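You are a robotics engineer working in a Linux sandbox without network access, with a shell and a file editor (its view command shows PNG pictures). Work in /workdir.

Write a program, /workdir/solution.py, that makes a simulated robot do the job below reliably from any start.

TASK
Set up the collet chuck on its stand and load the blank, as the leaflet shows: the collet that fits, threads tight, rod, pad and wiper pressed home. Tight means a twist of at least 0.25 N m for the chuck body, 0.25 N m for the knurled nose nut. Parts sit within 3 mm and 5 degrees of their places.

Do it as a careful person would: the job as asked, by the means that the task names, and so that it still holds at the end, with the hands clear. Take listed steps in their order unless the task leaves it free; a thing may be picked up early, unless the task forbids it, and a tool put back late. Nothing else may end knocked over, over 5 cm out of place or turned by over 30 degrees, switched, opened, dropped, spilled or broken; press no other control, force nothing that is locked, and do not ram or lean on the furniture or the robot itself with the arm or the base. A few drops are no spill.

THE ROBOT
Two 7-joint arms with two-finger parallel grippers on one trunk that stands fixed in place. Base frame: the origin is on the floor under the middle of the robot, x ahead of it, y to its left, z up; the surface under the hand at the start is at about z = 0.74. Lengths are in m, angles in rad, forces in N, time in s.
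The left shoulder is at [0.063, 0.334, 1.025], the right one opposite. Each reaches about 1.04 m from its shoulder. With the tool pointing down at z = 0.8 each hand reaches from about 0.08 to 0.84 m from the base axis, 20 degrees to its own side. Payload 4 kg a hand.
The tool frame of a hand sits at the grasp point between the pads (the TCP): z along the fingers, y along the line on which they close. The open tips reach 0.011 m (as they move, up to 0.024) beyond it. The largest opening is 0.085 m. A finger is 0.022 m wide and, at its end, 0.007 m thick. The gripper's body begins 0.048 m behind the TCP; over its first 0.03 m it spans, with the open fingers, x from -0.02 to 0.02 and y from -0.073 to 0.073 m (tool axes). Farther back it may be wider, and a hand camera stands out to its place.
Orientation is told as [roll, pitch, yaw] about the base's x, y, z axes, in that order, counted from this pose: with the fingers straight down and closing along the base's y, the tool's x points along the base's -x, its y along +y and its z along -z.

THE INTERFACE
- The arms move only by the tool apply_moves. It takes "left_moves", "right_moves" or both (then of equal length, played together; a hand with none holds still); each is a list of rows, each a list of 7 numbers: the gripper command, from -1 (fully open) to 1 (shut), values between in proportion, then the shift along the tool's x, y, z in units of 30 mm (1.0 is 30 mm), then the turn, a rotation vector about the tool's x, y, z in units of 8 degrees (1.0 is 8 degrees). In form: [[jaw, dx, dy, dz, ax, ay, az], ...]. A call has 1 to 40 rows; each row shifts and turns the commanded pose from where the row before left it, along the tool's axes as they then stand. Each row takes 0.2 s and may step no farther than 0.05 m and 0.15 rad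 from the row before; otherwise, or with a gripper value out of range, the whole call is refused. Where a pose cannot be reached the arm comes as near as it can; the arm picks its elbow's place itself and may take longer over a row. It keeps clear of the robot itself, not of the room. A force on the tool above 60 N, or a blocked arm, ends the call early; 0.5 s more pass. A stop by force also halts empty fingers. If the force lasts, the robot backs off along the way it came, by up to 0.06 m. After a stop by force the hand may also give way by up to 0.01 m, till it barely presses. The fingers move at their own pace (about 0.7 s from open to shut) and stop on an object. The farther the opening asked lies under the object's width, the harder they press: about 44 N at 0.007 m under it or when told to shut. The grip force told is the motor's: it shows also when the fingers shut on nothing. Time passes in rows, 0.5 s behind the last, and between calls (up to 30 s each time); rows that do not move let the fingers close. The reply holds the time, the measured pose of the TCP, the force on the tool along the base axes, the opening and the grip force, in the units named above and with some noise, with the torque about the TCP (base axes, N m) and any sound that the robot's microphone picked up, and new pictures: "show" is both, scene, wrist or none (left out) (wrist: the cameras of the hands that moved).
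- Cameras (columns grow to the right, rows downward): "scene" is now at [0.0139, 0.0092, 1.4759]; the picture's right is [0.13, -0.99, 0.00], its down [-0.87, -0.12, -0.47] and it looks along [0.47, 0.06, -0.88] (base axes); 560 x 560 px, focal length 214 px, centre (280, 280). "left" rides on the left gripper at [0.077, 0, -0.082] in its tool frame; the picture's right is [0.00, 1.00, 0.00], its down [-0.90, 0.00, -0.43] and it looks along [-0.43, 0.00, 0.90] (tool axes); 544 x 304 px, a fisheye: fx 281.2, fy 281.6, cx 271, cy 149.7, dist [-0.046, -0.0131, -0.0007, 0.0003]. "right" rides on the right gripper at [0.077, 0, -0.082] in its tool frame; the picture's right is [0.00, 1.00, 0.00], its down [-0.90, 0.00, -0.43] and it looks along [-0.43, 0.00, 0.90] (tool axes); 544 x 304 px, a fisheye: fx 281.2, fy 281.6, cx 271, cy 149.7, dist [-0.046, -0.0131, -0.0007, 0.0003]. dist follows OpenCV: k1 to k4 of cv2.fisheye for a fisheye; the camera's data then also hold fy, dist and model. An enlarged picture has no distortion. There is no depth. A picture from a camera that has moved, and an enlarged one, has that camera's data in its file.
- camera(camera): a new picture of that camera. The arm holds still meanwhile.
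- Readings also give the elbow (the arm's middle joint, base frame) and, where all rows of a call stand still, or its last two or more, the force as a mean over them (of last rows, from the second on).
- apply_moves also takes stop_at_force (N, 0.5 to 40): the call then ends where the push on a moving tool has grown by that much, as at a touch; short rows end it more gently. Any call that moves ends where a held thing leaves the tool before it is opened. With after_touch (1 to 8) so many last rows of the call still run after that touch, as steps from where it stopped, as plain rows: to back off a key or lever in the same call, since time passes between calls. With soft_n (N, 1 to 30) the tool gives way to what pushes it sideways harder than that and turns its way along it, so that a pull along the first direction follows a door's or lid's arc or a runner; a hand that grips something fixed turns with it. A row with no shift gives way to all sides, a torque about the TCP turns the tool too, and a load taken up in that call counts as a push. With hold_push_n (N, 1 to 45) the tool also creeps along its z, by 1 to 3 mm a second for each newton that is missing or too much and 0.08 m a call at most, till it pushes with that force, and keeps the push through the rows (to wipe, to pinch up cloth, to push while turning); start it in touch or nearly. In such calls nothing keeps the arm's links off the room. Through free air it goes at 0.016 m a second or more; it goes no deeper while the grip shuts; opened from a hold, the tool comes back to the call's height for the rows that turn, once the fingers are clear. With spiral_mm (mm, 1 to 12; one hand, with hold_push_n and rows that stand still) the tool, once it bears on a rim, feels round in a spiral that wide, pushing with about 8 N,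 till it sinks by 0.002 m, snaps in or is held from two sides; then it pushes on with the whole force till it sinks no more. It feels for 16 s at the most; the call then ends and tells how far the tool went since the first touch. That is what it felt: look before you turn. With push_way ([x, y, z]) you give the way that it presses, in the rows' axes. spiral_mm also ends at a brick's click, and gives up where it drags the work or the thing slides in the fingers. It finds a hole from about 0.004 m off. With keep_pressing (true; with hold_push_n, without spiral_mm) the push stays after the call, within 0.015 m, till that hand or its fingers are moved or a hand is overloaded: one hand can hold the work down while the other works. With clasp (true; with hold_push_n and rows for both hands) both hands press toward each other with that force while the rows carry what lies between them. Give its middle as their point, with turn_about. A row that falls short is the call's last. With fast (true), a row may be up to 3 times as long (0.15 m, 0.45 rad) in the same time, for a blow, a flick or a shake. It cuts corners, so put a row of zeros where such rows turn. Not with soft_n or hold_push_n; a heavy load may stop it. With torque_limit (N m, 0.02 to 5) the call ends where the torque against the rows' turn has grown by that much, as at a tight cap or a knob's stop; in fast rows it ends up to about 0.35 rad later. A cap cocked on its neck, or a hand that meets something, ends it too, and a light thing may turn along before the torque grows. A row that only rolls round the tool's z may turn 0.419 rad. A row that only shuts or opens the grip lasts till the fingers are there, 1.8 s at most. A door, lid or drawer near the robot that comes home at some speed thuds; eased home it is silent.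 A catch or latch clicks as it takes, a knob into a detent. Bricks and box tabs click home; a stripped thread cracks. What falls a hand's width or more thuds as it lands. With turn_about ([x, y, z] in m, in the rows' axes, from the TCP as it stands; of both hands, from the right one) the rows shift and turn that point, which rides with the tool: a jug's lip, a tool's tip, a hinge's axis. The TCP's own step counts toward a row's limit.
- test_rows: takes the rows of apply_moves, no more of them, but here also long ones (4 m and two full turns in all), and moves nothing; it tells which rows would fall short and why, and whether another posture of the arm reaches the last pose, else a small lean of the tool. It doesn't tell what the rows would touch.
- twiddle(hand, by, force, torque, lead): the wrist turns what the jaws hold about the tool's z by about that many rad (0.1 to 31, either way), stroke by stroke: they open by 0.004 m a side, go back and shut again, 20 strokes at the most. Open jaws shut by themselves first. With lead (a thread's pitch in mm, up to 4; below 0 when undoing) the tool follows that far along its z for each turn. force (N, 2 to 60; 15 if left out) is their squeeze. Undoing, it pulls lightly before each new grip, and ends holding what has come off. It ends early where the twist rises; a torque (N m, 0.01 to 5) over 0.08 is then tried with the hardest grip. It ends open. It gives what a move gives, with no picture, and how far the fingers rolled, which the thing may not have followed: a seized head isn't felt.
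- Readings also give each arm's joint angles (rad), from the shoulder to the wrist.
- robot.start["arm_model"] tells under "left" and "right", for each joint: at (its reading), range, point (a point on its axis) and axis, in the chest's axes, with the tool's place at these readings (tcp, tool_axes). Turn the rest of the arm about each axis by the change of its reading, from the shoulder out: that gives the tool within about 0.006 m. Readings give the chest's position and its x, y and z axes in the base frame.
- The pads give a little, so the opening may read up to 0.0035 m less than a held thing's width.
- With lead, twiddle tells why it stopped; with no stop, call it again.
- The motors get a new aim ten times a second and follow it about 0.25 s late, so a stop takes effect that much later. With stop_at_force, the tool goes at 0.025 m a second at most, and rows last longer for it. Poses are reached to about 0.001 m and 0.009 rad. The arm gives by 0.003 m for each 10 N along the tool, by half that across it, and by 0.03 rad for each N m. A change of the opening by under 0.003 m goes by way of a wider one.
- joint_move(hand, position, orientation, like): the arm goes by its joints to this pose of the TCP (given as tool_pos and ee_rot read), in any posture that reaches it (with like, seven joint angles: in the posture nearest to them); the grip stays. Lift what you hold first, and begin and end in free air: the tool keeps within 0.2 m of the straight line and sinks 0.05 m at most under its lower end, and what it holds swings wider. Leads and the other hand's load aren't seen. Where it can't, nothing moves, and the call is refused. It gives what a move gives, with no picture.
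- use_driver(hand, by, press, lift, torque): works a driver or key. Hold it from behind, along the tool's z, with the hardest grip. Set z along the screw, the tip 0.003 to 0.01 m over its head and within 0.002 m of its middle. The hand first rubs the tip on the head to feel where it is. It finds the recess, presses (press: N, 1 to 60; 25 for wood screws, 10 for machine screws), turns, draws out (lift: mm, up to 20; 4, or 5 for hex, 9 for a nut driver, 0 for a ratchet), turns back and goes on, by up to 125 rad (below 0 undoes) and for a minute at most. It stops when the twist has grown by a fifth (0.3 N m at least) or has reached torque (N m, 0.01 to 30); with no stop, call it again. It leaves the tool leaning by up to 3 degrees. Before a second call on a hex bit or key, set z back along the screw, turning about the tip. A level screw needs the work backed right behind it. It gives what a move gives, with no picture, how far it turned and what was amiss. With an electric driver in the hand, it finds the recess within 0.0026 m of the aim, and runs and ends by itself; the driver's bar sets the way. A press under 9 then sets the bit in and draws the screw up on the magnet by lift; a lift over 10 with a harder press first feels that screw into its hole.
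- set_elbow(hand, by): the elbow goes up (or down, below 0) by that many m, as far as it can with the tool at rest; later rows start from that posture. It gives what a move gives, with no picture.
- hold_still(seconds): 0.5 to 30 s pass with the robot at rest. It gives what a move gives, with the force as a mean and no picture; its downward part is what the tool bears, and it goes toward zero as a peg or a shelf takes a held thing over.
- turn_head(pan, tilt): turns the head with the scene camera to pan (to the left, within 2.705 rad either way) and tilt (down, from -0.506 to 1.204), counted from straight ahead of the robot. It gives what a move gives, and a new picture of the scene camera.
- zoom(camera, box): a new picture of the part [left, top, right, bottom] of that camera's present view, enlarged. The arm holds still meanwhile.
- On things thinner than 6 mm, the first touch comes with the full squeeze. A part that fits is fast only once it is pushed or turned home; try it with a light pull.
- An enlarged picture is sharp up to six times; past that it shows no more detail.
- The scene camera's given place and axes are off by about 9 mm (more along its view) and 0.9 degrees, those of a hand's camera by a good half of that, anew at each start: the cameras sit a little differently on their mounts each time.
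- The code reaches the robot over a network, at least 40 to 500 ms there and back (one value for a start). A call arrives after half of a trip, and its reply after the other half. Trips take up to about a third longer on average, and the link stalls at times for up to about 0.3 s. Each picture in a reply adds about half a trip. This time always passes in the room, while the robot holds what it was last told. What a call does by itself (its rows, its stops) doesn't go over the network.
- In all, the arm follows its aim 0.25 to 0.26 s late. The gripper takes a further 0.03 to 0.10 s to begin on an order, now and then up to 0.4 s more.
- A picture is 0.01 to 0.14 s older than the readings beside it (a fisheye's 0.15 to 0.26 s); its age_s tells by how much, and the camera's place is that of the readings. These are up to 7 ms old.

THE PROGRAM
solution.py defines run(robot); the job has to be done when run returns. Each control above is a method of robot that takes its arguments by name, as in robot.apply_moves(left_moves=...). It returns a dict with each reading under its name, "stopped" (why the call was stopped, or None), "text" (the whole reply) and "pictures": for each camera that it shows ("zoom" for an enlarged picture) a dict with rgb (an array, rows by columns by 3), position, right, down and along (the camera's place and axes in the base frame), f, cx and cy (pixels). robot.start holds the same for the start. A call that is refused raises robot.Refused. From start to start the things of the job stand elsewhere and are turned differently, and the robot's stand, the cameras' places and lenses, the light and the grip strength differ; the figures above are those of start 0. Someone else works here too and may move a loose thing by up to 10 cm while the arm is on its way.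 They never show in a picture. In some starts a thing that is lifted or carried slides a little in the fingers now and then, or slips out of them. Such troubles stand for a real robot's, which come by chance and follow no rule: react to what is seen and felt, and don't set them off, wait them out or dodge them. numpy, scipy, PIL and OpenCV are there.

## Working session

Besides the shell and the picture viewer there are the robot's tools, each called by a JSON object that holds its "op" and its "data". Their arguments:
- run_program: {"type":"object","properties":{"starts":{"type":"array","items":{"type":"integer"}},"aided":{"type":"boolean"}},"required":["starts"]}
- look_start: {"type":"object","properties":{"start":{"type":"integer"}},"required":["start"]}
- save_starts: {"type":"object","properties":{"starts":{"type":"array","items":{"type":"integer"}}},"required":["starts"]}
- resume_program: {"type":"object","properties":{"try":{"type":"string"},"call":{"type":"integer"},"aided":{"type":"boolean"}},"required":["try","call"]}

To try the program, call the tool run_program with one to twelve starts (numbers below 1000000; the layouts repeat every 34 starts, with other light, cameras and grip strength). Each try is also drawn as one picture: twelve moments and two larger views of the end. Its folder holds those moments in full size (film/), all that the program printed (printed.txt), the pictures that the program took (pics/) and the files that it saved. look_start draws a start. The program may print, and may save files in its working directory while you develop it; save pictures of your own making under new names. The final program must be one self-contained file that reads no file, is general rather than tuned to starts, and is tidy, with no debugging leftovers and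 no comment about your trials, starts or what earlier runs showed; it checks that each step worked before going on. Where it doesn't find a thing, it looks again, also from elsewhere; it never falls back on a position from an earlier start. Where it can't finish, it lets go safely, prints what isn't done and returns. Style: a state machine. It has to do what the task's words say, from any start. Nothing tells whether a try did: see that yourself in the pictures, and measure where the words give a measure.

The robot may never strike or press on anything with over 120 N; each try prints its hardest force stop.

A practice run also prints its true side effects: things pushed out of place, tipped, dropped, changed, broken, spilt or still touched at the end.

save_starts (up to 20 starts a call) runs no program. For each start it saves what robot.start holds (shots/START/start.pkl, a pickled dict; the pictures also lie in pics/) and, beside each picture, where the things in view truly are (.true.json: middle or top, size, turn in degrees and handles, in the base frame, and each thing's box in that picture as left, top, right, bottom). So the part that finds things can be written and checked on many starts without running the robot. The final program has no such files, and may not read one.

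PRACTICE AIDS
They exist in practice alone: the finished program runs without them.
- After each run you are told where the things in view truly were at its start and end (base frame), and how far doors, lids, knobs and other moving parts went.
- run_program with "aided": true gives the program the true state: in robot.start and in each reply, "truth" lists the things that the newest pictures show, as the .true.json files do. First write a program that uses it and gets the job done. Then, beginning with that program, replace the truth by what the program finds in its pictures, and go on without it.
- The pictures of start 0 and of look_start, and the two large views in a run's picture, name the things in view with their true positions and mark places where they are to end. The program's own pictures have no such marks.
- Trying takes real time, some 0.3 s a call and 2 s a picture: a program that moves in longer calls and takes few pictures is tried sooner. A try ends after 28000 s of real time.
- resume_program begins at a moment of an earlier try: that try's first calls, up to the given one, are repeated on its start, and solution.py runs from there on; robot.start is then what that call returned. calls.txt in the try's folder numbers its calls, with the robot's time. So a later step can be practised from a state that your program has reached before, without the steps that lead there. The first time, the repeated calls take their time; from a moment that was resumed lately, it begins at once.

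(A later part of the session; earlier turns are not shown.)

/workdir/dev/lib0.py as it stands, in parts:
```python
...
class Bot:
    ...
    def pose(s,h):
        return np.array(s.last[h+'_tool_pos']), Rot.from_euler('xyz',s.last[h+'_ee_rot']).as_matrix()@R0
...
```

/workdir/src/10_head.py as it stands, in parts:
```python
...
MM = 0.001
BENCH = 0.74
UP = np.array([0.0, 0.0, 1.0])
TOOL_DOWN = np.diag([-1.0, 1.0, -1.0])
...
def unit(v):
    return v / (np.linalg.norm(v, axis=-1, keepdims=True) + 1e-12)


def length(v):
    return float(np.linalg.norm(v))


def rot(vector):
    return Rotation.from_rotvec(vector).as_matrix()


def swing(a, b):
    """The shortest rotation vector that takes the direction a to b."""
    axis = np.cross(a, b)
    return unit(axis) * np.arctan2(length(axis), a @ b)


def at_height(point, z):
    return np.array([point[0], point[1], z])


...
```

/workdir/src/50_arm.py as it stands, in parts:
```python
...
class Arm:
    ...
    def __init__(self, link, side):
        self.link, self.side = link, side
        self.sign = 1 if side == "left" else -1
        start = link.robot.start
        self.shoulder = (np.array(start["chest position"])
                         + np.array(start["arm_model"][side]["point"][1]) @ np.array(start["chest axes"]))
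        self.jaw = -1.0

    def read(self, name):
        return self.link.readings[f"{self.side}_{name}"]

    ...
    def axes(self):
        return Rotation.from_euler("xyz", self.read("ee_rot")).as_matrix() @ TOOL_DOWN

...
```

View /workdir/pics/m1.png

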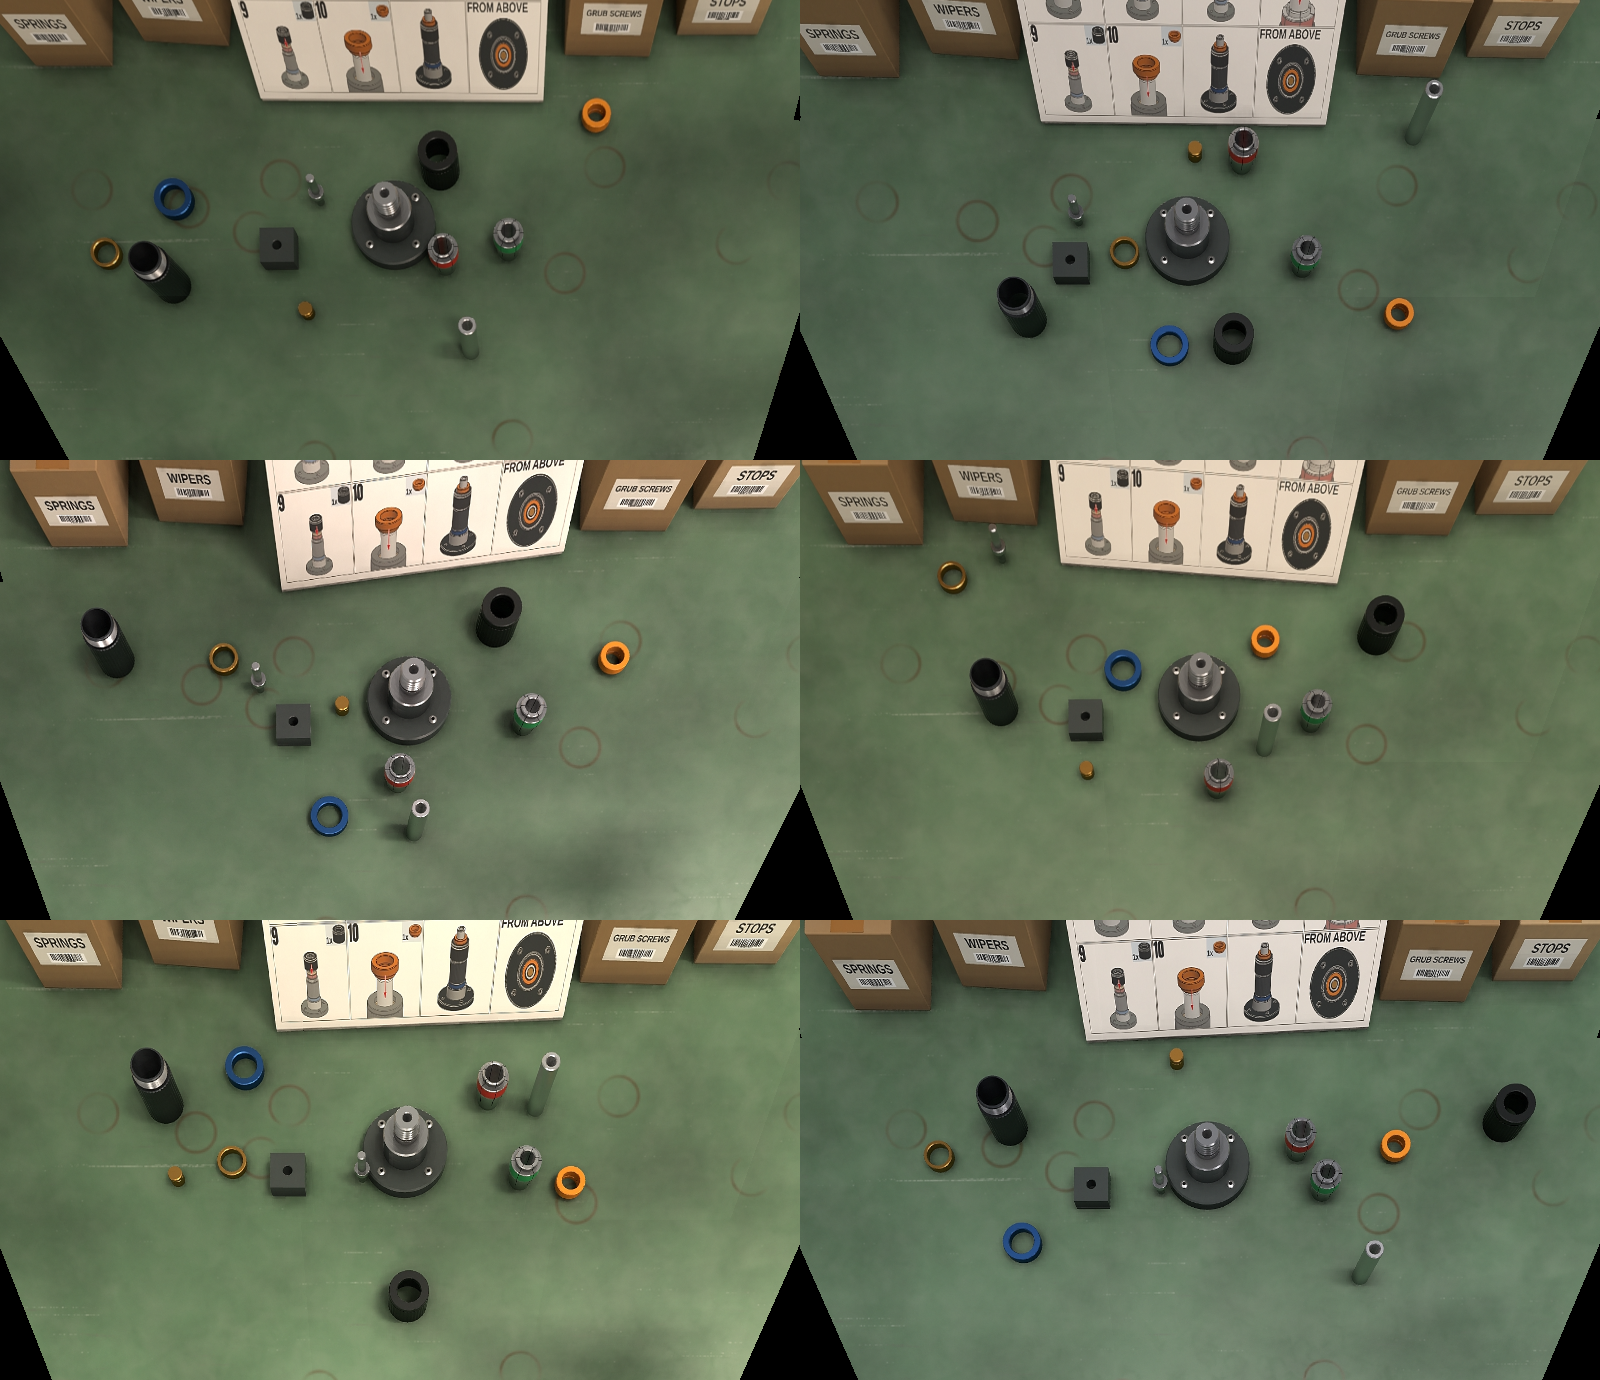

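```bash
cd /workdir; cat > src/20_parts.py <<'E'
@dataclass
class Pose:
    """Where a round part is: the middle of its foot and the direction of its axis."""
    foot: np.ndarray
    axis: np.ndarray

    @classmethod
    def upright(cls, point, height=0.0):
        return cls(at_height(point, BENCH + height), UP)

    @property
    def frame(self):
        if self.axis[2] > -0.9:
            return rot(swing(UP, self.axis))
        return rot(swing(-UP, self.axis)) @ TOOL_DOWN

    @property
    def tilt(self):
        return float(np.arccos(np.clip(self.axis[2], -1, 1)))

    def along(self, distance):
        return self.foot + distance * self.axis

    def place(self, points):
        return self.foot + points @ self.frame.T

    def shifted(self, shift):
        return Pose(self.foot + shift, self.axis)

    def turned(self, vector, about):
        turn = rot(vector)
        return Pose(about + turn @ (self.foot - about), turn @ self.axis)

    def into(self, position, axes):
        return Pose((self.foot - position) @ axes, self.axis @ axes)

    def out_of(self, position, axes):
        return Pose(position + axes @ self.foot, axes @ self.axis)


# ---------------------------------------------------------------- the parts

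class Solid:
    """A turned part. Its outline runs from the foot over the outside to the top, as corners
    (radius, height, finish) in mm; the finish is that of the face after the corner, and is
    left out where the face mirrors its surroundings or lies in shadow."""

    CELL = 0.1 * MM

    def __init__(self, name, outline):
        self.name = name
        self.corners = np.array([corner[:2] for corner in outline]) * MM
        self.finishes = [corner[2] if len(corner) > 2 else None for corner in outline]
        self.radius, self.height = self.corners.max(axis=0)
        self.sides = np.roll(self.corners, -1, axis=0) - self.corners
        self.normals = unit(self.sides[:, ::-1] * [1, -1])
        cells = np.round(self.corners / self.CELL).astype(np.int32) + [0, 1]
        self.section = np.zeros(cells.max(axis=0)[::-1] + 2, np.uint8)
        cv2.fillPoly(self.section, [cells], 1)
        self.rims = self._sample_rims()
        self.faces = self._sample_faces()

    @staticmethod
    def _revolve(section, angles):
        radius, height = np.transpose(section)
        return np.stack(np.broadcast_arrays(radius * np.cos(angles), radius * np.sin(angles), height), axis=-1)

    def _sample_rims(self):
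        """Points, outward directions and tangents on every outer corner."""
        samples = []
        for i, corner in enumerate(self.corners):
            before, after = self.sides[i - 1], self.sides[i]
            if corner[0] > 0 and before[0] * after[1] > before[1] * after[0]:
                angles = np.linspace(0, 2 * np.pi, 64, endpoint=False) + i
                samples.append([self._revolve(corner, angles),
                                self._revolve(unit(self.normals[i - 1] + self.normals[i]), angles),
                                self._revolve([1.0, 0.0], angles + np.pi / 2)])
        return np.concatenate(samples, axis=1)

    def _sample_faces(self, count=150):
        """For each finish, points and normals spread evenly over its faces."""
        areas = np.linalg.norm(self.sides, axis=1) * (self.corners + self.sides / 2)[:, 0]
        angles = np.arange(count) * np.pi * (3 - np.sqrt(5))
        faces = {}
        for finish in dict.fromkeys(filter(None, self.finishes)):
            bounds = np.cumsum([0, *(areas * [f == finish for f in self.finishes])])
            marks = (np.arange(count) + 0.5) / count * bounds[-1]
            side = np.searchsorted(bounds, marks) - 1
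            section = self.corners[side] + self.sides[side] * ((marks - bounds[side]) / areas[side])[:, None]
            faces[finish] = self._revolve(section, angles), self._revolve(self.normals[side], angles)
        return faces

    def contours(self, eye):
        """Like the rims, for the straight outlines seen from eye (in the part's frame)."""
        samples = [np.zeros((3, 0, 3))]
        for corner, side, normal in zip(self.corners, self.sides, self.normals):
            if normal[0] > 0.95 and side[1] > 4 * MM and length(eye[:2]) > 1.5 * corner[0]:
                section = corner + np.linspace(0.15, 0.85, int(side[1] / (1.5 * MM)))[:, None] * side
                offset = corner[0] - (eye[2] - corner[1]) * normal[1] / normal[0]
                for way in (-1, 1):
                    angle = np.arctan2(eye[1], eye[0]) + way * np.arccos(np.clip(offset / length(eye[:2]), -1, 1))
                    angles = np.full(len(section), angle)
                    samples.append([self._revolve(s, angles) for s in (section, normal, unit(side))])
        return np.concatenate(samples, axis=1)

    def hides(self, pose, points, eye):
        """Which of the points this solid hides from the eye."""
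        frame = pose.frame
        steps = np.linspace(0, 1, 70) ** 2 * np.hypot(2 * self.radius, self.height) * 1.2
        rays = ((points - pose.foot) @ frame)[:, None] + (unit(eye - points) @ frame)[:, None] * steps[:, None]
        column = np.minimum(np.rint(np.hypot(rays[..., 0], rays[..., 1]) / self.CELL), self.section.shape[1] - 1)
        row = np.clip(np.rint(rays[..., 2] / self.CELL) + 1, 0, self.section.shape[0] - 1)
        return self.section[row.astype(int), column.astype(int)].any(axis=1)


def collet(band, bore):
    return Solid(f"{band} band collet", [
        (bore, 0), (16.5, 0), (20.2, 25), (21.5, 26, band), (21.5, 35.2, "steel"), (20.7, 36, "steel"), (16, 36),
        (16, 40, "steel"), (15, 41, "steel"), (bore + 1, 41), (bore, 40)])


STAND = Solid("stand", [
    (0, 0), (62, 0), (62, 12.5, "slate"), (60.5, 14, "slate"), (32, 14), (32, 38.5), (30.5, 40, "steel"), (18, 40),
    (18, 59.5), (17, 60.5), (17, 62.5), (15.5, 64, "steel"), (7, 64), (6.2, 63.2), (6.2, 47), (0, 47)])
ROD = Solid("stop rod", [
    (0, 0), (4.8, 0), (6, 1.2), (6, 16), (11, 16), (11, 20.5), (10.5, 21, "steel"), (6, 21), (6, 42.8, "steel"),
    (4.8, 44, "steel"), (0, 44)])
PAD = Solid("brass stop pad", [
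    (0, 10), (6.2, 10), (6.2, 0.8), (7, 0, "brass"), (10, 0), (10.5, 0.5, "dim brass"), (10.5, 13),
    (9.5, 14, "brass"), (0, 14)])
SPACER = Solid("blue spacer ring", [
    (18.5, 1), (19.5, 0, "blue"), (27.4, 0), (28, 0.6), (28, 9.4), (27.4, 10, "blue"), (19.5, 10), (18.5, 9)])
BODY = Solid("chuck body", [
    (18, 0, "black"), (27, 0, "black"), (27, 51), (24, 52), (24, 59), (23.3, 60), (22.2, 62),
    (20.2, 62, "black"), (17, 38), (17, 20), (18, 20, "black")])
RED_COLLET = collet("red", 12.8)
GREEN_COLLET = collet("green", 10.3)
BLANK = Solid("sleeve blank", [
    (7, 1), (8, 0, "steel"), (11.5, 0), (12.5, 1), (12.5, 69), (11.5, 70, "steel"), (8, 70), (7, 69)])
THRUST_RING = Solid("bronze thrust ring", [
    (16.3, 0.8), (17.1, 0, "brass"), (20.7, 0), (21.5, 0.8, "dim brass"), (21.5, 8.2), (20.7, 9, "brass"),
    (17.1, 9), (16.3, 8.2, "dim brass")])
NUT = Solid("knurled nose nut", [
    (24, 0, "black"), (29, 0, "black"), (29, 29), (28.6, 30, "black"), (28.6, 34.2), (27.8, 35, "black"),
    (17.9, 35), (17.1, 34.2), (17.1, 30, "black"), (24, 30, "black")])
WIPER = Solid("orange wiper ring", [
    (13.2, 0.8), (14, 0, "orange"), (16.8, 0), (16.8, 5, "orange"), (21, 5, "dim orange"), (21, 13.2),
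    (20.2, 14, "orange"), (14, 14), (13.2, 13.2, "dim orange")])
HOLDER = Solid("stop rod holder", [(0, 0), (26, 0), (26, 18, "slate"), (7, 18), (6.2, 17), (6.2, 2), (0, 2)])

LOOSE = (BODY, NUT, SPACER, RED_COLLET, GREEN_COLLET, WIPER, THRUST_RING, BLANK, PAD, HOLDER, ROD)


E
cat > dev/common.py <<'E'
import pickle,glob,sys,time
def load(*names):
    return ''.join(open(f).read() for f in sorted(glob.glob('/workdir/src/*.py')))
exec(load())
np.set_printoptions(suppress=True,linewidth=200,precision=2)
BY={s.name:s for s in LOOSE}; BY['slim sleeve blank']=BLANK; del BY['sleeve blank']; BY['stand']=STAND
def true_pose(T,n):
    if n=='stand': return Pose.upright(np.array(T['stop rod holder']['centre'])+[.035,-.17,0])
    return Pose.upright(T[n]['centre'])
def tile(ims,cols,S,out='/workdir/pics/m1.png'):
    ims=[cv2.resize(i,(S,S),interpolation=cv2.INTER_AREA) for i in ims]; ims+=[ims[0]*0]*(-len(ims)%cols)
    cv2.imwrite(out,np.vstack([np.hstack(ims[i:i+cols]) for i in range(0,len(ims),cols)])[...,::-1])
E
cat > src/30_view.py <<'E'
# ---------------------------------------------------------------- pictures

# Mean and spread of log brightness, log red/green and log blue/green, counted from the bench's.
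FINISHES = {
    "bench": ((0.0, 0.0, 0.0), (0.25, 0.05, 0.05)),
}


class View:
    """An enlarged picture and its camera. mount_error is a shift and a turn in the camera's axes."""

    def __init__(self, picture, mount_error=np.zeros(6)):
        self.given_eye = np.array(picture["position"], float)
        self.given_axes = Rotation.from_matrix(
            np.transpose([picture["right"], picture["down"], picture["along"]])).as_matrix()
        self.focal, self.centre = picture["f"], np.array([picture["cx"], picture["cy"]])
        self.size = np.array(picture["rgb"].shape[1::-1])
        self.correct(mount_error)
        self.log = cv2.GaussianBlur(np.log(np.float32(picture["rgb"]) + 20), (0, 0), 1.0)
        smooth = cv2.GaussianBlur(np.float32(picture["rgb"]), (0, 0), 1.0)
        self.slopes = [cv2.Scharr(smooth, -1, *order) / 32 for order in ((1, 0), (0, 1))]
        self.grain = self._edge_field()
        self._likeness = None

    def correct(self, mount_error):
        self.eye = self.given_eye + self.given_axes @ mount_error[:3]
        self.axes = self.given_axes @ rot(mount_error[3:])

    def _edge_field(self):
        """The edge direction at each pixel as a doubled angle, of length 1 where the edge is clear."""
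        dx, dy = (cv2.Scharr(self.log, -1, *order) / 32 for order in ((1, 0), (0, 1)))
        xx, yy, xy = (dx * dx).sum(2), (dy * dy).sum(2), (dx * dy).sum(2)
        noise = max(0.015 ** 2, 5 * float(np.percentile(xx + yy, 35)))
        return (xx - yy + 2j * xy) / (xx + yy + noise)

    @property
    def tint(self):
        """Each pixel's brightness and colour, counted from those of the bench around it."""
        red, green, blue = np.moveaxis(self.log, 2, 0)
        tint = np.dstack([self.log.mean(axis=2), red - green, blue - green])
        small = tint[::8, ::8]
        bench = (small[..., 1] < -0.05) & (small[..., 2] < -0.03) & (small[..., 1] + small[..., 2] < -0.22)
        if bench.sum() < 20:
            return tint - np.float32([np.median(small[..., 0]), -0.22, -0.22])
        usual = np.median(small[bench], axis=0)
        weight = np.float32((np.abs(small - usual) < [0.5, 0.1, 0.1]).all(axis=2))
        around = ((cv2.GaussianBlur(small * weight[..., None], (0, 0), 7) + 0.02 * usual)
                  / (cv2.GaussianBlur(weight, (0, 0), 7)[..., None] + 0.02))
        return tint - cv2.resize(around, tint.shape[1::-1])

    def project(self, points):
        seen = (points - self.eye) @ self.axes
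        return seen[..., :2] / seen[..., 2:] * self.focal + self.centre

    def shows(self, pixels, margin=2):
        return ((pixels >= margin) & (pixels < self.size - margin)).all(axis=-1)

    def sample(self, image, points, shifts):
        """The image's values at the points under each of the shifts; 0 outside of it."""
        seen = np.float32((points - self.eye) @ self.axes).T[:, None] + np.float32(shifts @ self.axes).T[:, :, None]
        column, row = (np.rint(seen[i] / seen[2] * self.focal + self.centre[i]).astype(np.int32) for i in (0, 1))
        inside = (column >= 0) & (column < self.size[0]) & (row >= 0) & (row < self.size[1])
        return image.ravel()[(row * self.size[0] + column) * inside] * inside

    def pixel_size(self, point):
        return length(point - self.eye) / self.focal

    def in_sight(self, points, outward, things):
        lifted = points + 0.25 * MM * outward
        return ~np.any([solid.hides(pose, lifted, self.eye) for solid, pose in things], axis=0)

    def faces(self, solid, pose, others=()):
        """For each finish, the points in sight and their shares of its area in the picture."""
        faces = {}
        for finish, (points, normals) in solid.faces.items():
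            points, normals = pose.place(points), normals @ pose.frame.T
            facing = (normals * unit(self.eye - points)).sum(axis=1)
            seen = (facing > 0.25) & self.in_sight(points, normals, [(solid, pose), *others])
            if seen.sum() > 5:
                faces[finish] = points[seen], facing[seen] / facing[seen].sum()
        return faces

    def edges(self, solid, pose, others=()):
        """The edge points in sight and the edges' normals in the picture."""
        frame = pose.frame
        points, outward, tangents = np.concatenate(
            [solid.rims, solid.contours((self.eye - pose.foot) @ frame)], axis=1) @ frame.T
        points = points + pose.foot
        seen = self.in_sight(points, outward, [(solid, pose), *others])
        along = self.project(points[seen] + 0.1 * MM * tangents[seen]) - self.project(points[seen])
        return points[seen], unit(along[:, ::-1] * [1, -1])


E
cat > dev/t1.py <<'E'
exec(open('dev/common.py').read())
from collections import defaultdict
D=defaultdict(list)
for s in range(1,13):
    L=pickle.load(open(f'runs/008_start{s}/log.pkl','rb'))
    for l in L:
        if l['tag']=='scene': continue
        v=View(l['pic']); tint=v.tint
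        for n in (BY if l['tag']=='tile' else [l['tag']]):
            so=BY[n]; p=true_pose(l['truth'],n)
            if not v.shows(v.project(p.along(so.height/2)),50): continue
            g=np.arange(-.024,.024,.0007) if l['tag']=='tile' else np.arange(-.012,.012,.0004)
            sh=np.array([(a,b,0) for a in g for b in g]); P,N=v.edges(so,p)
            sc=(v.sample(v.grain,P,sh)*np.conj((N[:,0]+1j*N[:,1])**2)).real.mean(1); p=p.shifted(sh[sc.argmax()])
            k='T' if l['tag']=='tile' else 'H'
            D[('edge',n,k)].append([[sc.max()]*3])
            for f,(P,w) in v.faces(so,p).items():
                u=np.rint(v.project(P)).astype(int);u=u[v.shows(u)];D[(f,n,k)].append(tint[u[:,1],u[:,0]])
        D[('bench','','TH')].append(tint[::20,::20].reshape(-1,3))
for k in sorted(D):
    a=np.concatenate(D[k]); q=np.percentile(a,[10,50,90],axis=0).T
    if k[0]=='edge': print(k[1][-12:],k[2],a.min().round(2),q[0,1].round(2),end='; ')
    else: print(k[0],k[1][-12:],k[2],*q)
E
time python3 dev/t1.py
```

```text
bench  TH [-0.3   0.    0.08] [-0.01  0.    0.14] [-0.01  0.    0.14]
black chuck body H [-1.29 -0.94 -0.52] [-0.05  0.03  0.12] [-0.02  0.06  0.2 ]
black chuck body T [-1.25 -0.9  -0.7 ] [-0.02  0.02  0.14] [0.03 0.08 0.23]
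black led nose nut H [-1.44 -0.58 -0.15] [-0.05  0.06  0.12] [-0.04  0.09  0.14]
black led nose nut T [-1.45 -1.04 -0.52] [-0.01  0.06  0.14] [0.   0.08 0.17]
blue  spacer ring H [-0.23 -0.04  0.17] [-0.4  -0.37 -0.33] [0.56 0.6  0.62]
blue  spacer ring T [-0.32 -0.26 -0.11] [-0.36 -0.32 -0.27] [0.55 0.61 0.63]
brass ass stop pad H [-0.09  0.11  0.48] [0.37 0.41 0.42] [-0.47 -0.43 -0.37]
brass ass stop pad T [-0.21 -0.06  0.03] [0.4  0.43 0.45] [-0.44 -0.38 -0.34]
brass  thrust ring H [-0.1   0.13  0.49] [0.33 0.4  0.42] [-0.48 -0.43 -0.37]
brass  thrust ring T [-0.25 -0.07  0.1 ] [0.35 0.4  0.43] [-0.4  -0.35 -0.28]
dim brass ass stop pad H [-0.77 -0.57 -0.36] [0.11 0.17 0.26] [-0.41 -0.34 -0.23]
dim brass ass stop pad T [-0.86 -0.72 -0.41] [0.11 0.23 0.36] [-0.54 -0.41 -0.18]
dim brass  thrust ring H [-0.79 -0.6  -0.39] [0.1  0.17 0.26] [-0.45 -0.34 -0.18]
dim brass  thrust ring T [-0.89 -0.74 -0.45] [0.09 0.21 0.33] [-0.51 -0.35 -0.1 ]
dim orange e wiper ring H [-0.81 -0.57 -0.33] [0.38 0.6  0.7 ] [-0.66 -0.49 -0.25]
dim orange e wiper ring T [-0.73 -0.53 -0.24] [0.47 0.64 0.74] [-0.77 -0.59 -0.33]
 spacer ring H 0.78 0.95;  spacer ring T 0.91 0.95; ass stop pad H 0.86 0.95; ass stop pad T 0.82 0.86;  thrust ring H 0.83 0.94;  thrust ring T 0.9 0.93; chuck body H 0.43 0.68; chuck body T 0.48 0.84;  band collet H 0.47 0.7;  band collet T 0.57 0.68; led nose nut H 0.47 0.69; led nose nut T 0.81 0.86; e wiper ring H 0.68 0.9; e wiper ring T 0.92 0.95;  band collet H 0.58 0.72;  band collet T 0.56 0.65; sleeve blank H 0.54 0.81; sleeve blank T 0.82 0.89; stand H 0.45 0.8; stand T 0.7 0.77; stop rod H 0.71 0.76; stop rod T 0.16 0.68; p rod holder T 0.63 0.71; green  band collet H [-0.52 -0.4  -0.26] [-0.55 -0.47 -0.1 ] [-0.3  -0.26 -0.05]
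green  band collet T [-0.6  -0.45 -0.2 ] [-0.6  -0.46 -0.22] [-0.28 -0.22 -0.09]
orange e wiper ring H [0.16 0.23 0.31] [0.52 0.56 0.59] [-0.62 -0.57 -0.51]
orange e wiper ring T [0.16 0.22 0.25] [0.51 0.6  0.63] [-0.72 -0.65 -0.46]
red  band collet H [-0.52 -0.41 -0.26] [0.13 0.67 0.75] [-0.06 -0.03  0.03]
red  band collet T [-0.65 -0.47 -0.13] [0.45 0.82 1.02] [-0.01  0.02  0.11]
slate stand H [-0.45 -0.25 -0.06] [0.06 0.09 0.12] [0.09 0.13 0.16]
slate stand T [-0.49 -0.31 -0.18] [0.09 0.11 0.13] [0.14 0.16 0.17]
slate p rod holder T [-0.27 -0.23 -0.18] [0.1  0.11 0.12] [0.16 0.17 0.18]
steel  band collet H [-0.07  0.42  0.66] [0.08 0.12 0.14] [0.09 0.15 0.17]
steel  band collet T [-0.14  0.1   0.32] [0.09 0.15 0.17] [0.13 0.19 0.2 ]
steel  band collet H [-0.09  0.37  0.76] [0.07 0.12 0.14] [0.09 0.14 0.17]
steel  band collet T [-0.16  0.09  0.3 ] [0.12 0.16 0.19] [0.14 0.19 0.2 ]
steel sleeve blank H [0.5  0.67 0.86] [0.13 0.15 0.16] [0.15 0.17 0.18]
steel sleeve blank T [0.26 0.41 0.56] [0.14 0.16 0.17] [0.17 0.19 0.21]
steel stand H [-0.09  0.26  0.85] [0.11 0.14 0.16] [0.12 0.17 0.2 ]
steel stand T [-0.15  0.11  0.31] [0.15 0.16 0.17] [0.18 0.2  0.21]
steel stop rod H [-0.1   0.2   0.42] [0.1  0.14 0.16] [0.12 0.17 0.2 ]
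steel stop rod T [-0.14  0.07  0.36] [0.1  0.15 0.17] [0.11 0.18 0.21]
real	0m29.041s
user	0m27.068s
sys	0m2.074s
```

```bash
cd /workdir && ls && cat src/10_head.py src/20_parts.py
```

```text
dev
mont.py
pics
runs
shots
solution.py
src
start0
"""Sets up a collet chuck on its stand and loads the blank."""
from dataclasses import dataclass

import cv2
import numpy as np
from scipy.optimize import least_squares
from scipy.spatial.transform import Rotation

MM = 0.001
BENCH = 0.74
UP = np.array([0.0, 0.0, 1.0])
TOOL_DOWN = np.diag([-1.0, 1.0, -1.0])


# ---------------------------------------------------------------- geometry

def unit(v):
    return v / (np.linalg.norm(v, axis=-1, keepdims=True) + 1e-12)


def length(v):
    return float(np.linalg.norm(v))


def rot(vector):
    return Rotation.from_rotvec(vector).as_matrix()


def swing(a, b):
    """The shortest rotation vector that takes the direction a to b."""
    axis = np.cross(a, b)
    return unit(axis) * np.arctan2(length(axis), a @ b)


def at_height(point, z):
    return np.array([point[0], point[1], z])


def tool_axes(yaw, lean=0.0):
    """Fingers down, turned by yaw and leaning about the line on which they close."""
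    return rot(UP * yaw) @ rot([0.0, lean, 0.0]) @ TOOL_DOWN


def split_axes(axes):
    """Tool axes as a yaw followed by a tilt (a level rotation vector)."""
    tilt = swing(-UP, axes[:, 2])
    level = rot(-tilt) @ axes @ TOOL_DOWN
    return np.arctan2(level[1, 0], level[0, 0]), tilt


def tip_reach(opening):
    """How far the finger tips stand beyond the TCP; the fingers swing on links."""
    link = 57 * MM
    return 24.5 * MM - link + np.sqrt(link ** 2 - (opening / 2 - 5 * MM) ** 2)


@dataclass
class Pose:
    """Where a round part is: the middle of its foot and the direction of its axis."""
    foot: np.ndarray
    axis: np.ndarray

    @classmethod
    def upright(cls, point, height=0.0):
        return cls(at_height(point, BENCH + height), UP)

    @property
    def frame(self):
        if self.axis[2] > -0.9:
            return rot(swing(UP, self.axis))
        return rot(swing(-UP, self.axis)) @ TOOL_DOWN

    @property
    def tilt(self):
        return float(np.arccos(np.clip(self.axis[2], -1, 1)))

    def along(self, distance):
        return self.foot + distance * self.axis

    def place(self, points):
        return self.foot + points @ self.frame.T

    def shifted(self, shift):
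        return Pose(self.foot + shift, self.axis)

    def turned(self, vector, about):
        turn = rot(vector)
        return Pose(about + turn @ (self.foot - about), turn @ self.axis)

    def into(self, position, axes):
        return Pose((self.foot - position) @ axes, self.axis @ axes)

    def out_of(self, position, axes):
        return Pose(position + axes @ self.foot, axes @ self.axis)


# ---------------------------------------------------------------- the parts

class Solid:
    """A turned part. Its outline runs from the foot over the outside to the top, as corners
    (radius, height, finish) in mm; the finish is that of the face after the corner, and is
    left out where the face mirrors its surroundings or lies in shadow."""

    CELL = 0.1 * MM

    def __init__(self, name, outline):
        self.name = name
        self.corners = np.array([corner[:2] for corner in outline]) * MM
        self.finishes = [corner[2] if len(corner) > 2 else None for corner in outline]
        self.radius, self.height = self.corners.max(axis=0)
        self.sides = np.roll(self.corners, -1, axis=0) - self.corners
        self.normals = unit(self.sides[:, ::-1] * [1, -1])
        cells = np.round(self.corners / self.CELL).astype(np.int32) + [0, 1]
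        self.section = np.zeros(cells.max(axis=0)[::-1] + 2, np.uint8)
        cv2.fillPoly(self.section, [cells], 1)
        self.rims = self._sample_rims()
        self.faces = self._sample_faces()

    @staticmethod
    def _revolve(section, angles):
        radius, height = np.transpose(section)
        return np.stack(np.broadcast_arrays(radius * np.cos(angles), radius * np.sin(angles), height), axis=-1)

    def _sample_rims(self):
        """Points, outward directions and tangents on every outer corner."""
        samples = []
        for i, corner in enumerate(self.corners):
            before, after = self.sides[i - 1], self.sides[i]
            if corner[0] > 0 and before[0] * after[1] > before[1] * after[0]:
                angles = np.linspace(0, 2 * np.pi, 64, endpoint=False) + i
                samples.append([self._revolve(corner, angles),
                                self._revolve(unit(self.normals[i - 1] + self.normals[i]), angles),
                                self._revolve([1.0, 0.0], angles + np.pi / 2)])
        return np.concatenate(samples, axis=1)

    def _sample_faces(self, count=150):
        """For each finish, points and normals spread evenly over its faces."""
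        areas = np.linalg.norm(self.sides, axis=1) * (self.corners + self.sides / 2)[:, 0]
        angles = np.arange(count) * np.pi * (3 - np.sqrt(5))
        faces = {}
        for finish in dict.fromkeys(filter(None, self.finishes)):
            bounds = np.cumsum([0, *(areas * [f == finish for f in self.finishes])])
            marks = (np.arange(count) + 0.5) / count * bounds[-1]
            side = np.searchsorted(bounds, marks) - 1
            section = self.corners[side] + self.sides[side] * ((marks - bounds[side]) / areas[side])[:, None]
            faces[finish] = self._revolve(section, angles), self._revolve(self.normals[side], angles)
        return faces

    def contours(self, eye):
        """Like the rims, for the straight outlines seen from eye (in the part's frame)."""
        samples = [np.zeros((3, 0, 3))]
        for corner, side, normal in zip(self.corners, self.sides, self.normals):
            if normal[0] > 0.95 and side[1] > 4 * MM and length(eye[:2]) > 1.5 * corner[0]:
                section = corner + np.linspace(0.15, 0.85, int(side[1] / (1.5 * MM)))[:, None] * side
                offset = corner[0] - (eye[2] - corner[1]) * normal[1] / normal[0]
                for way in (-1, 1):
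                    angle = np.arctan2(eye[1], eye[0]) + way * np.arccos(np.clip(offset / length(eye[:2]), -1, 1))
                    angles = np.full(len(section), angle)
                    samples.append([self._revolve(s, angles) for s in (section, normal, unit(side))])
        return np.concatenate(samples, axis=1)

    def hides(self, pose, points, eye):
        """Which of the points this solid hides from the eye."""
        frame = pose.frame
        steps = np.linspace(0, 1, 70) ** 2 * np.hypot(2 * self.radius, self.height) * 1.2
        rays = ((points - pose.foot) @ frame)[:, None] + (unit(eye - points) @ frame)[:, None] * steps[:, None]
        column = np.minimum(np.rint(np.hypot(rays[..., 0], rays[..., 1]) / self.CELL), self.section.shape[1] - 1)
        row = np.clip(np.rint(rays[..., 2] / self.CELL) + 1, 0, self.section.shape[0] - 1)
        return self.section[row.astype(int), column.astype(int)].any(axis=1)


def collet(band, bore):
    return Solid(f"{band} band collet", [
        (bore, 0), (16.5, 0), (20.2, 25), (21.5, 26, band), (21.5, 35.2, "steel"), (20.7, 36, "steel"), (16, 36),
        (16, 40, "steel"), (15, 41, "steel"), (bore + 1, 41), (bore, 40)])


STAND = Solid("stand", [
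    (0, 0), (62, 0), (62, 12.5, "slate"), (60.5, 14, "slate"), (32, 14), (32, 38.5), (30.5, 40, "steel"), (18, 40),
    (18, 59.5), (17, 60.5), (17, 62.5), (15.5, 64, "steel"), (7, 64), (6.2, 63.2), (6.2, 47), (0, 47)])
ROD = Solid("stop rod", [
    (0, 0), (4.8, 0), (6, 1.2), (6, 16), (11, 16), (11, 20.5), (10.5, 21, "steel"), (6, 21), (6, 42.8, "steel"),
    (4.8, 44, "steel"), (0, 44)])
PAD = Solid("brass stop pad", [
    (0, 10), (6.2, 10), (6.2, 0.8), (7, 0, "brass"), (10, 0), (10.5, 0.5, "dim brass"), (10.5, 13),
    (9.5, 14, "brass"), (0, 14)])
SPACER = Solid("blue spacer ring", [
    (18.5, 1), (19.5, 0, "blue"), (27.4, 0), (28, 0.6), (28, 9.4), (27.4, 10, "blue"), (19.5, 10), (18.5, 9)])
BODY = Solid("chuck body", [
    (18, 0, "black"), (27, 0, "black"), (27, 51), (24, 52), (24, 59), (23.3, 60), (22.2, 62),
    (20.2, 62, "black"), (17, 38), (17, 20), (18, 20, "black")])
RED_COLLET = collet("red", 12.8)
GREEN_COLLET = collet("green", 10.3)
BLANK = Solid("sleeve blank", [
    (7, 1), (8, 0, "steel"), (11.5, 0), (12.5, 1), (12.5, 69), (11.5, 70, "steel"), (8, 70), (7, 69)])
THRUST_RING = Solid("bronze thrust ring", [
    (16.3, 0.8), (17.1, 0, "brass"), (20.7, 0), (21.5, 0.8, "dim brass"), (21.5, 8.2), (20.7, 9, "brass"),
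    (17.1, 9), (16.3, 8.2, "dim brass")])
NUT = Solid("knurled nose nut", [
    (24, 0, "black"), (29, 0, "black"), (29, 29), (28.6, 30, "black"), (28.6, 34.2), (27.8, 35, "black"),
    (17.9, 35), (17.1, 34.2), (17.1, 30, "black"), (24, 30, "black")])
WIPER = Solid("orange wiper ring", [
    (13.2, 0.8), (14, 0, "orange"), (16.8, 0), (16.8, 5, "orange"), (21, 5, "dim orange"), (21, 13.2),
    (20.2, 14, "orange"), (14, 14), (13.2, 13.2, "dim orange")])
HOLDER = Solid("stop rod holder", [(0, 0), (26, 0), (26, 18, "slate"), (7, 18), (6.2, 17), (6.2, 2), (0, 2)])

LOOSE = (BODY, NUT, SPACER, RED_COLLET, GREEN_COLLET, WIPER, THRUST_RING, BLANK, PAD, HOLDER, ROD)
```

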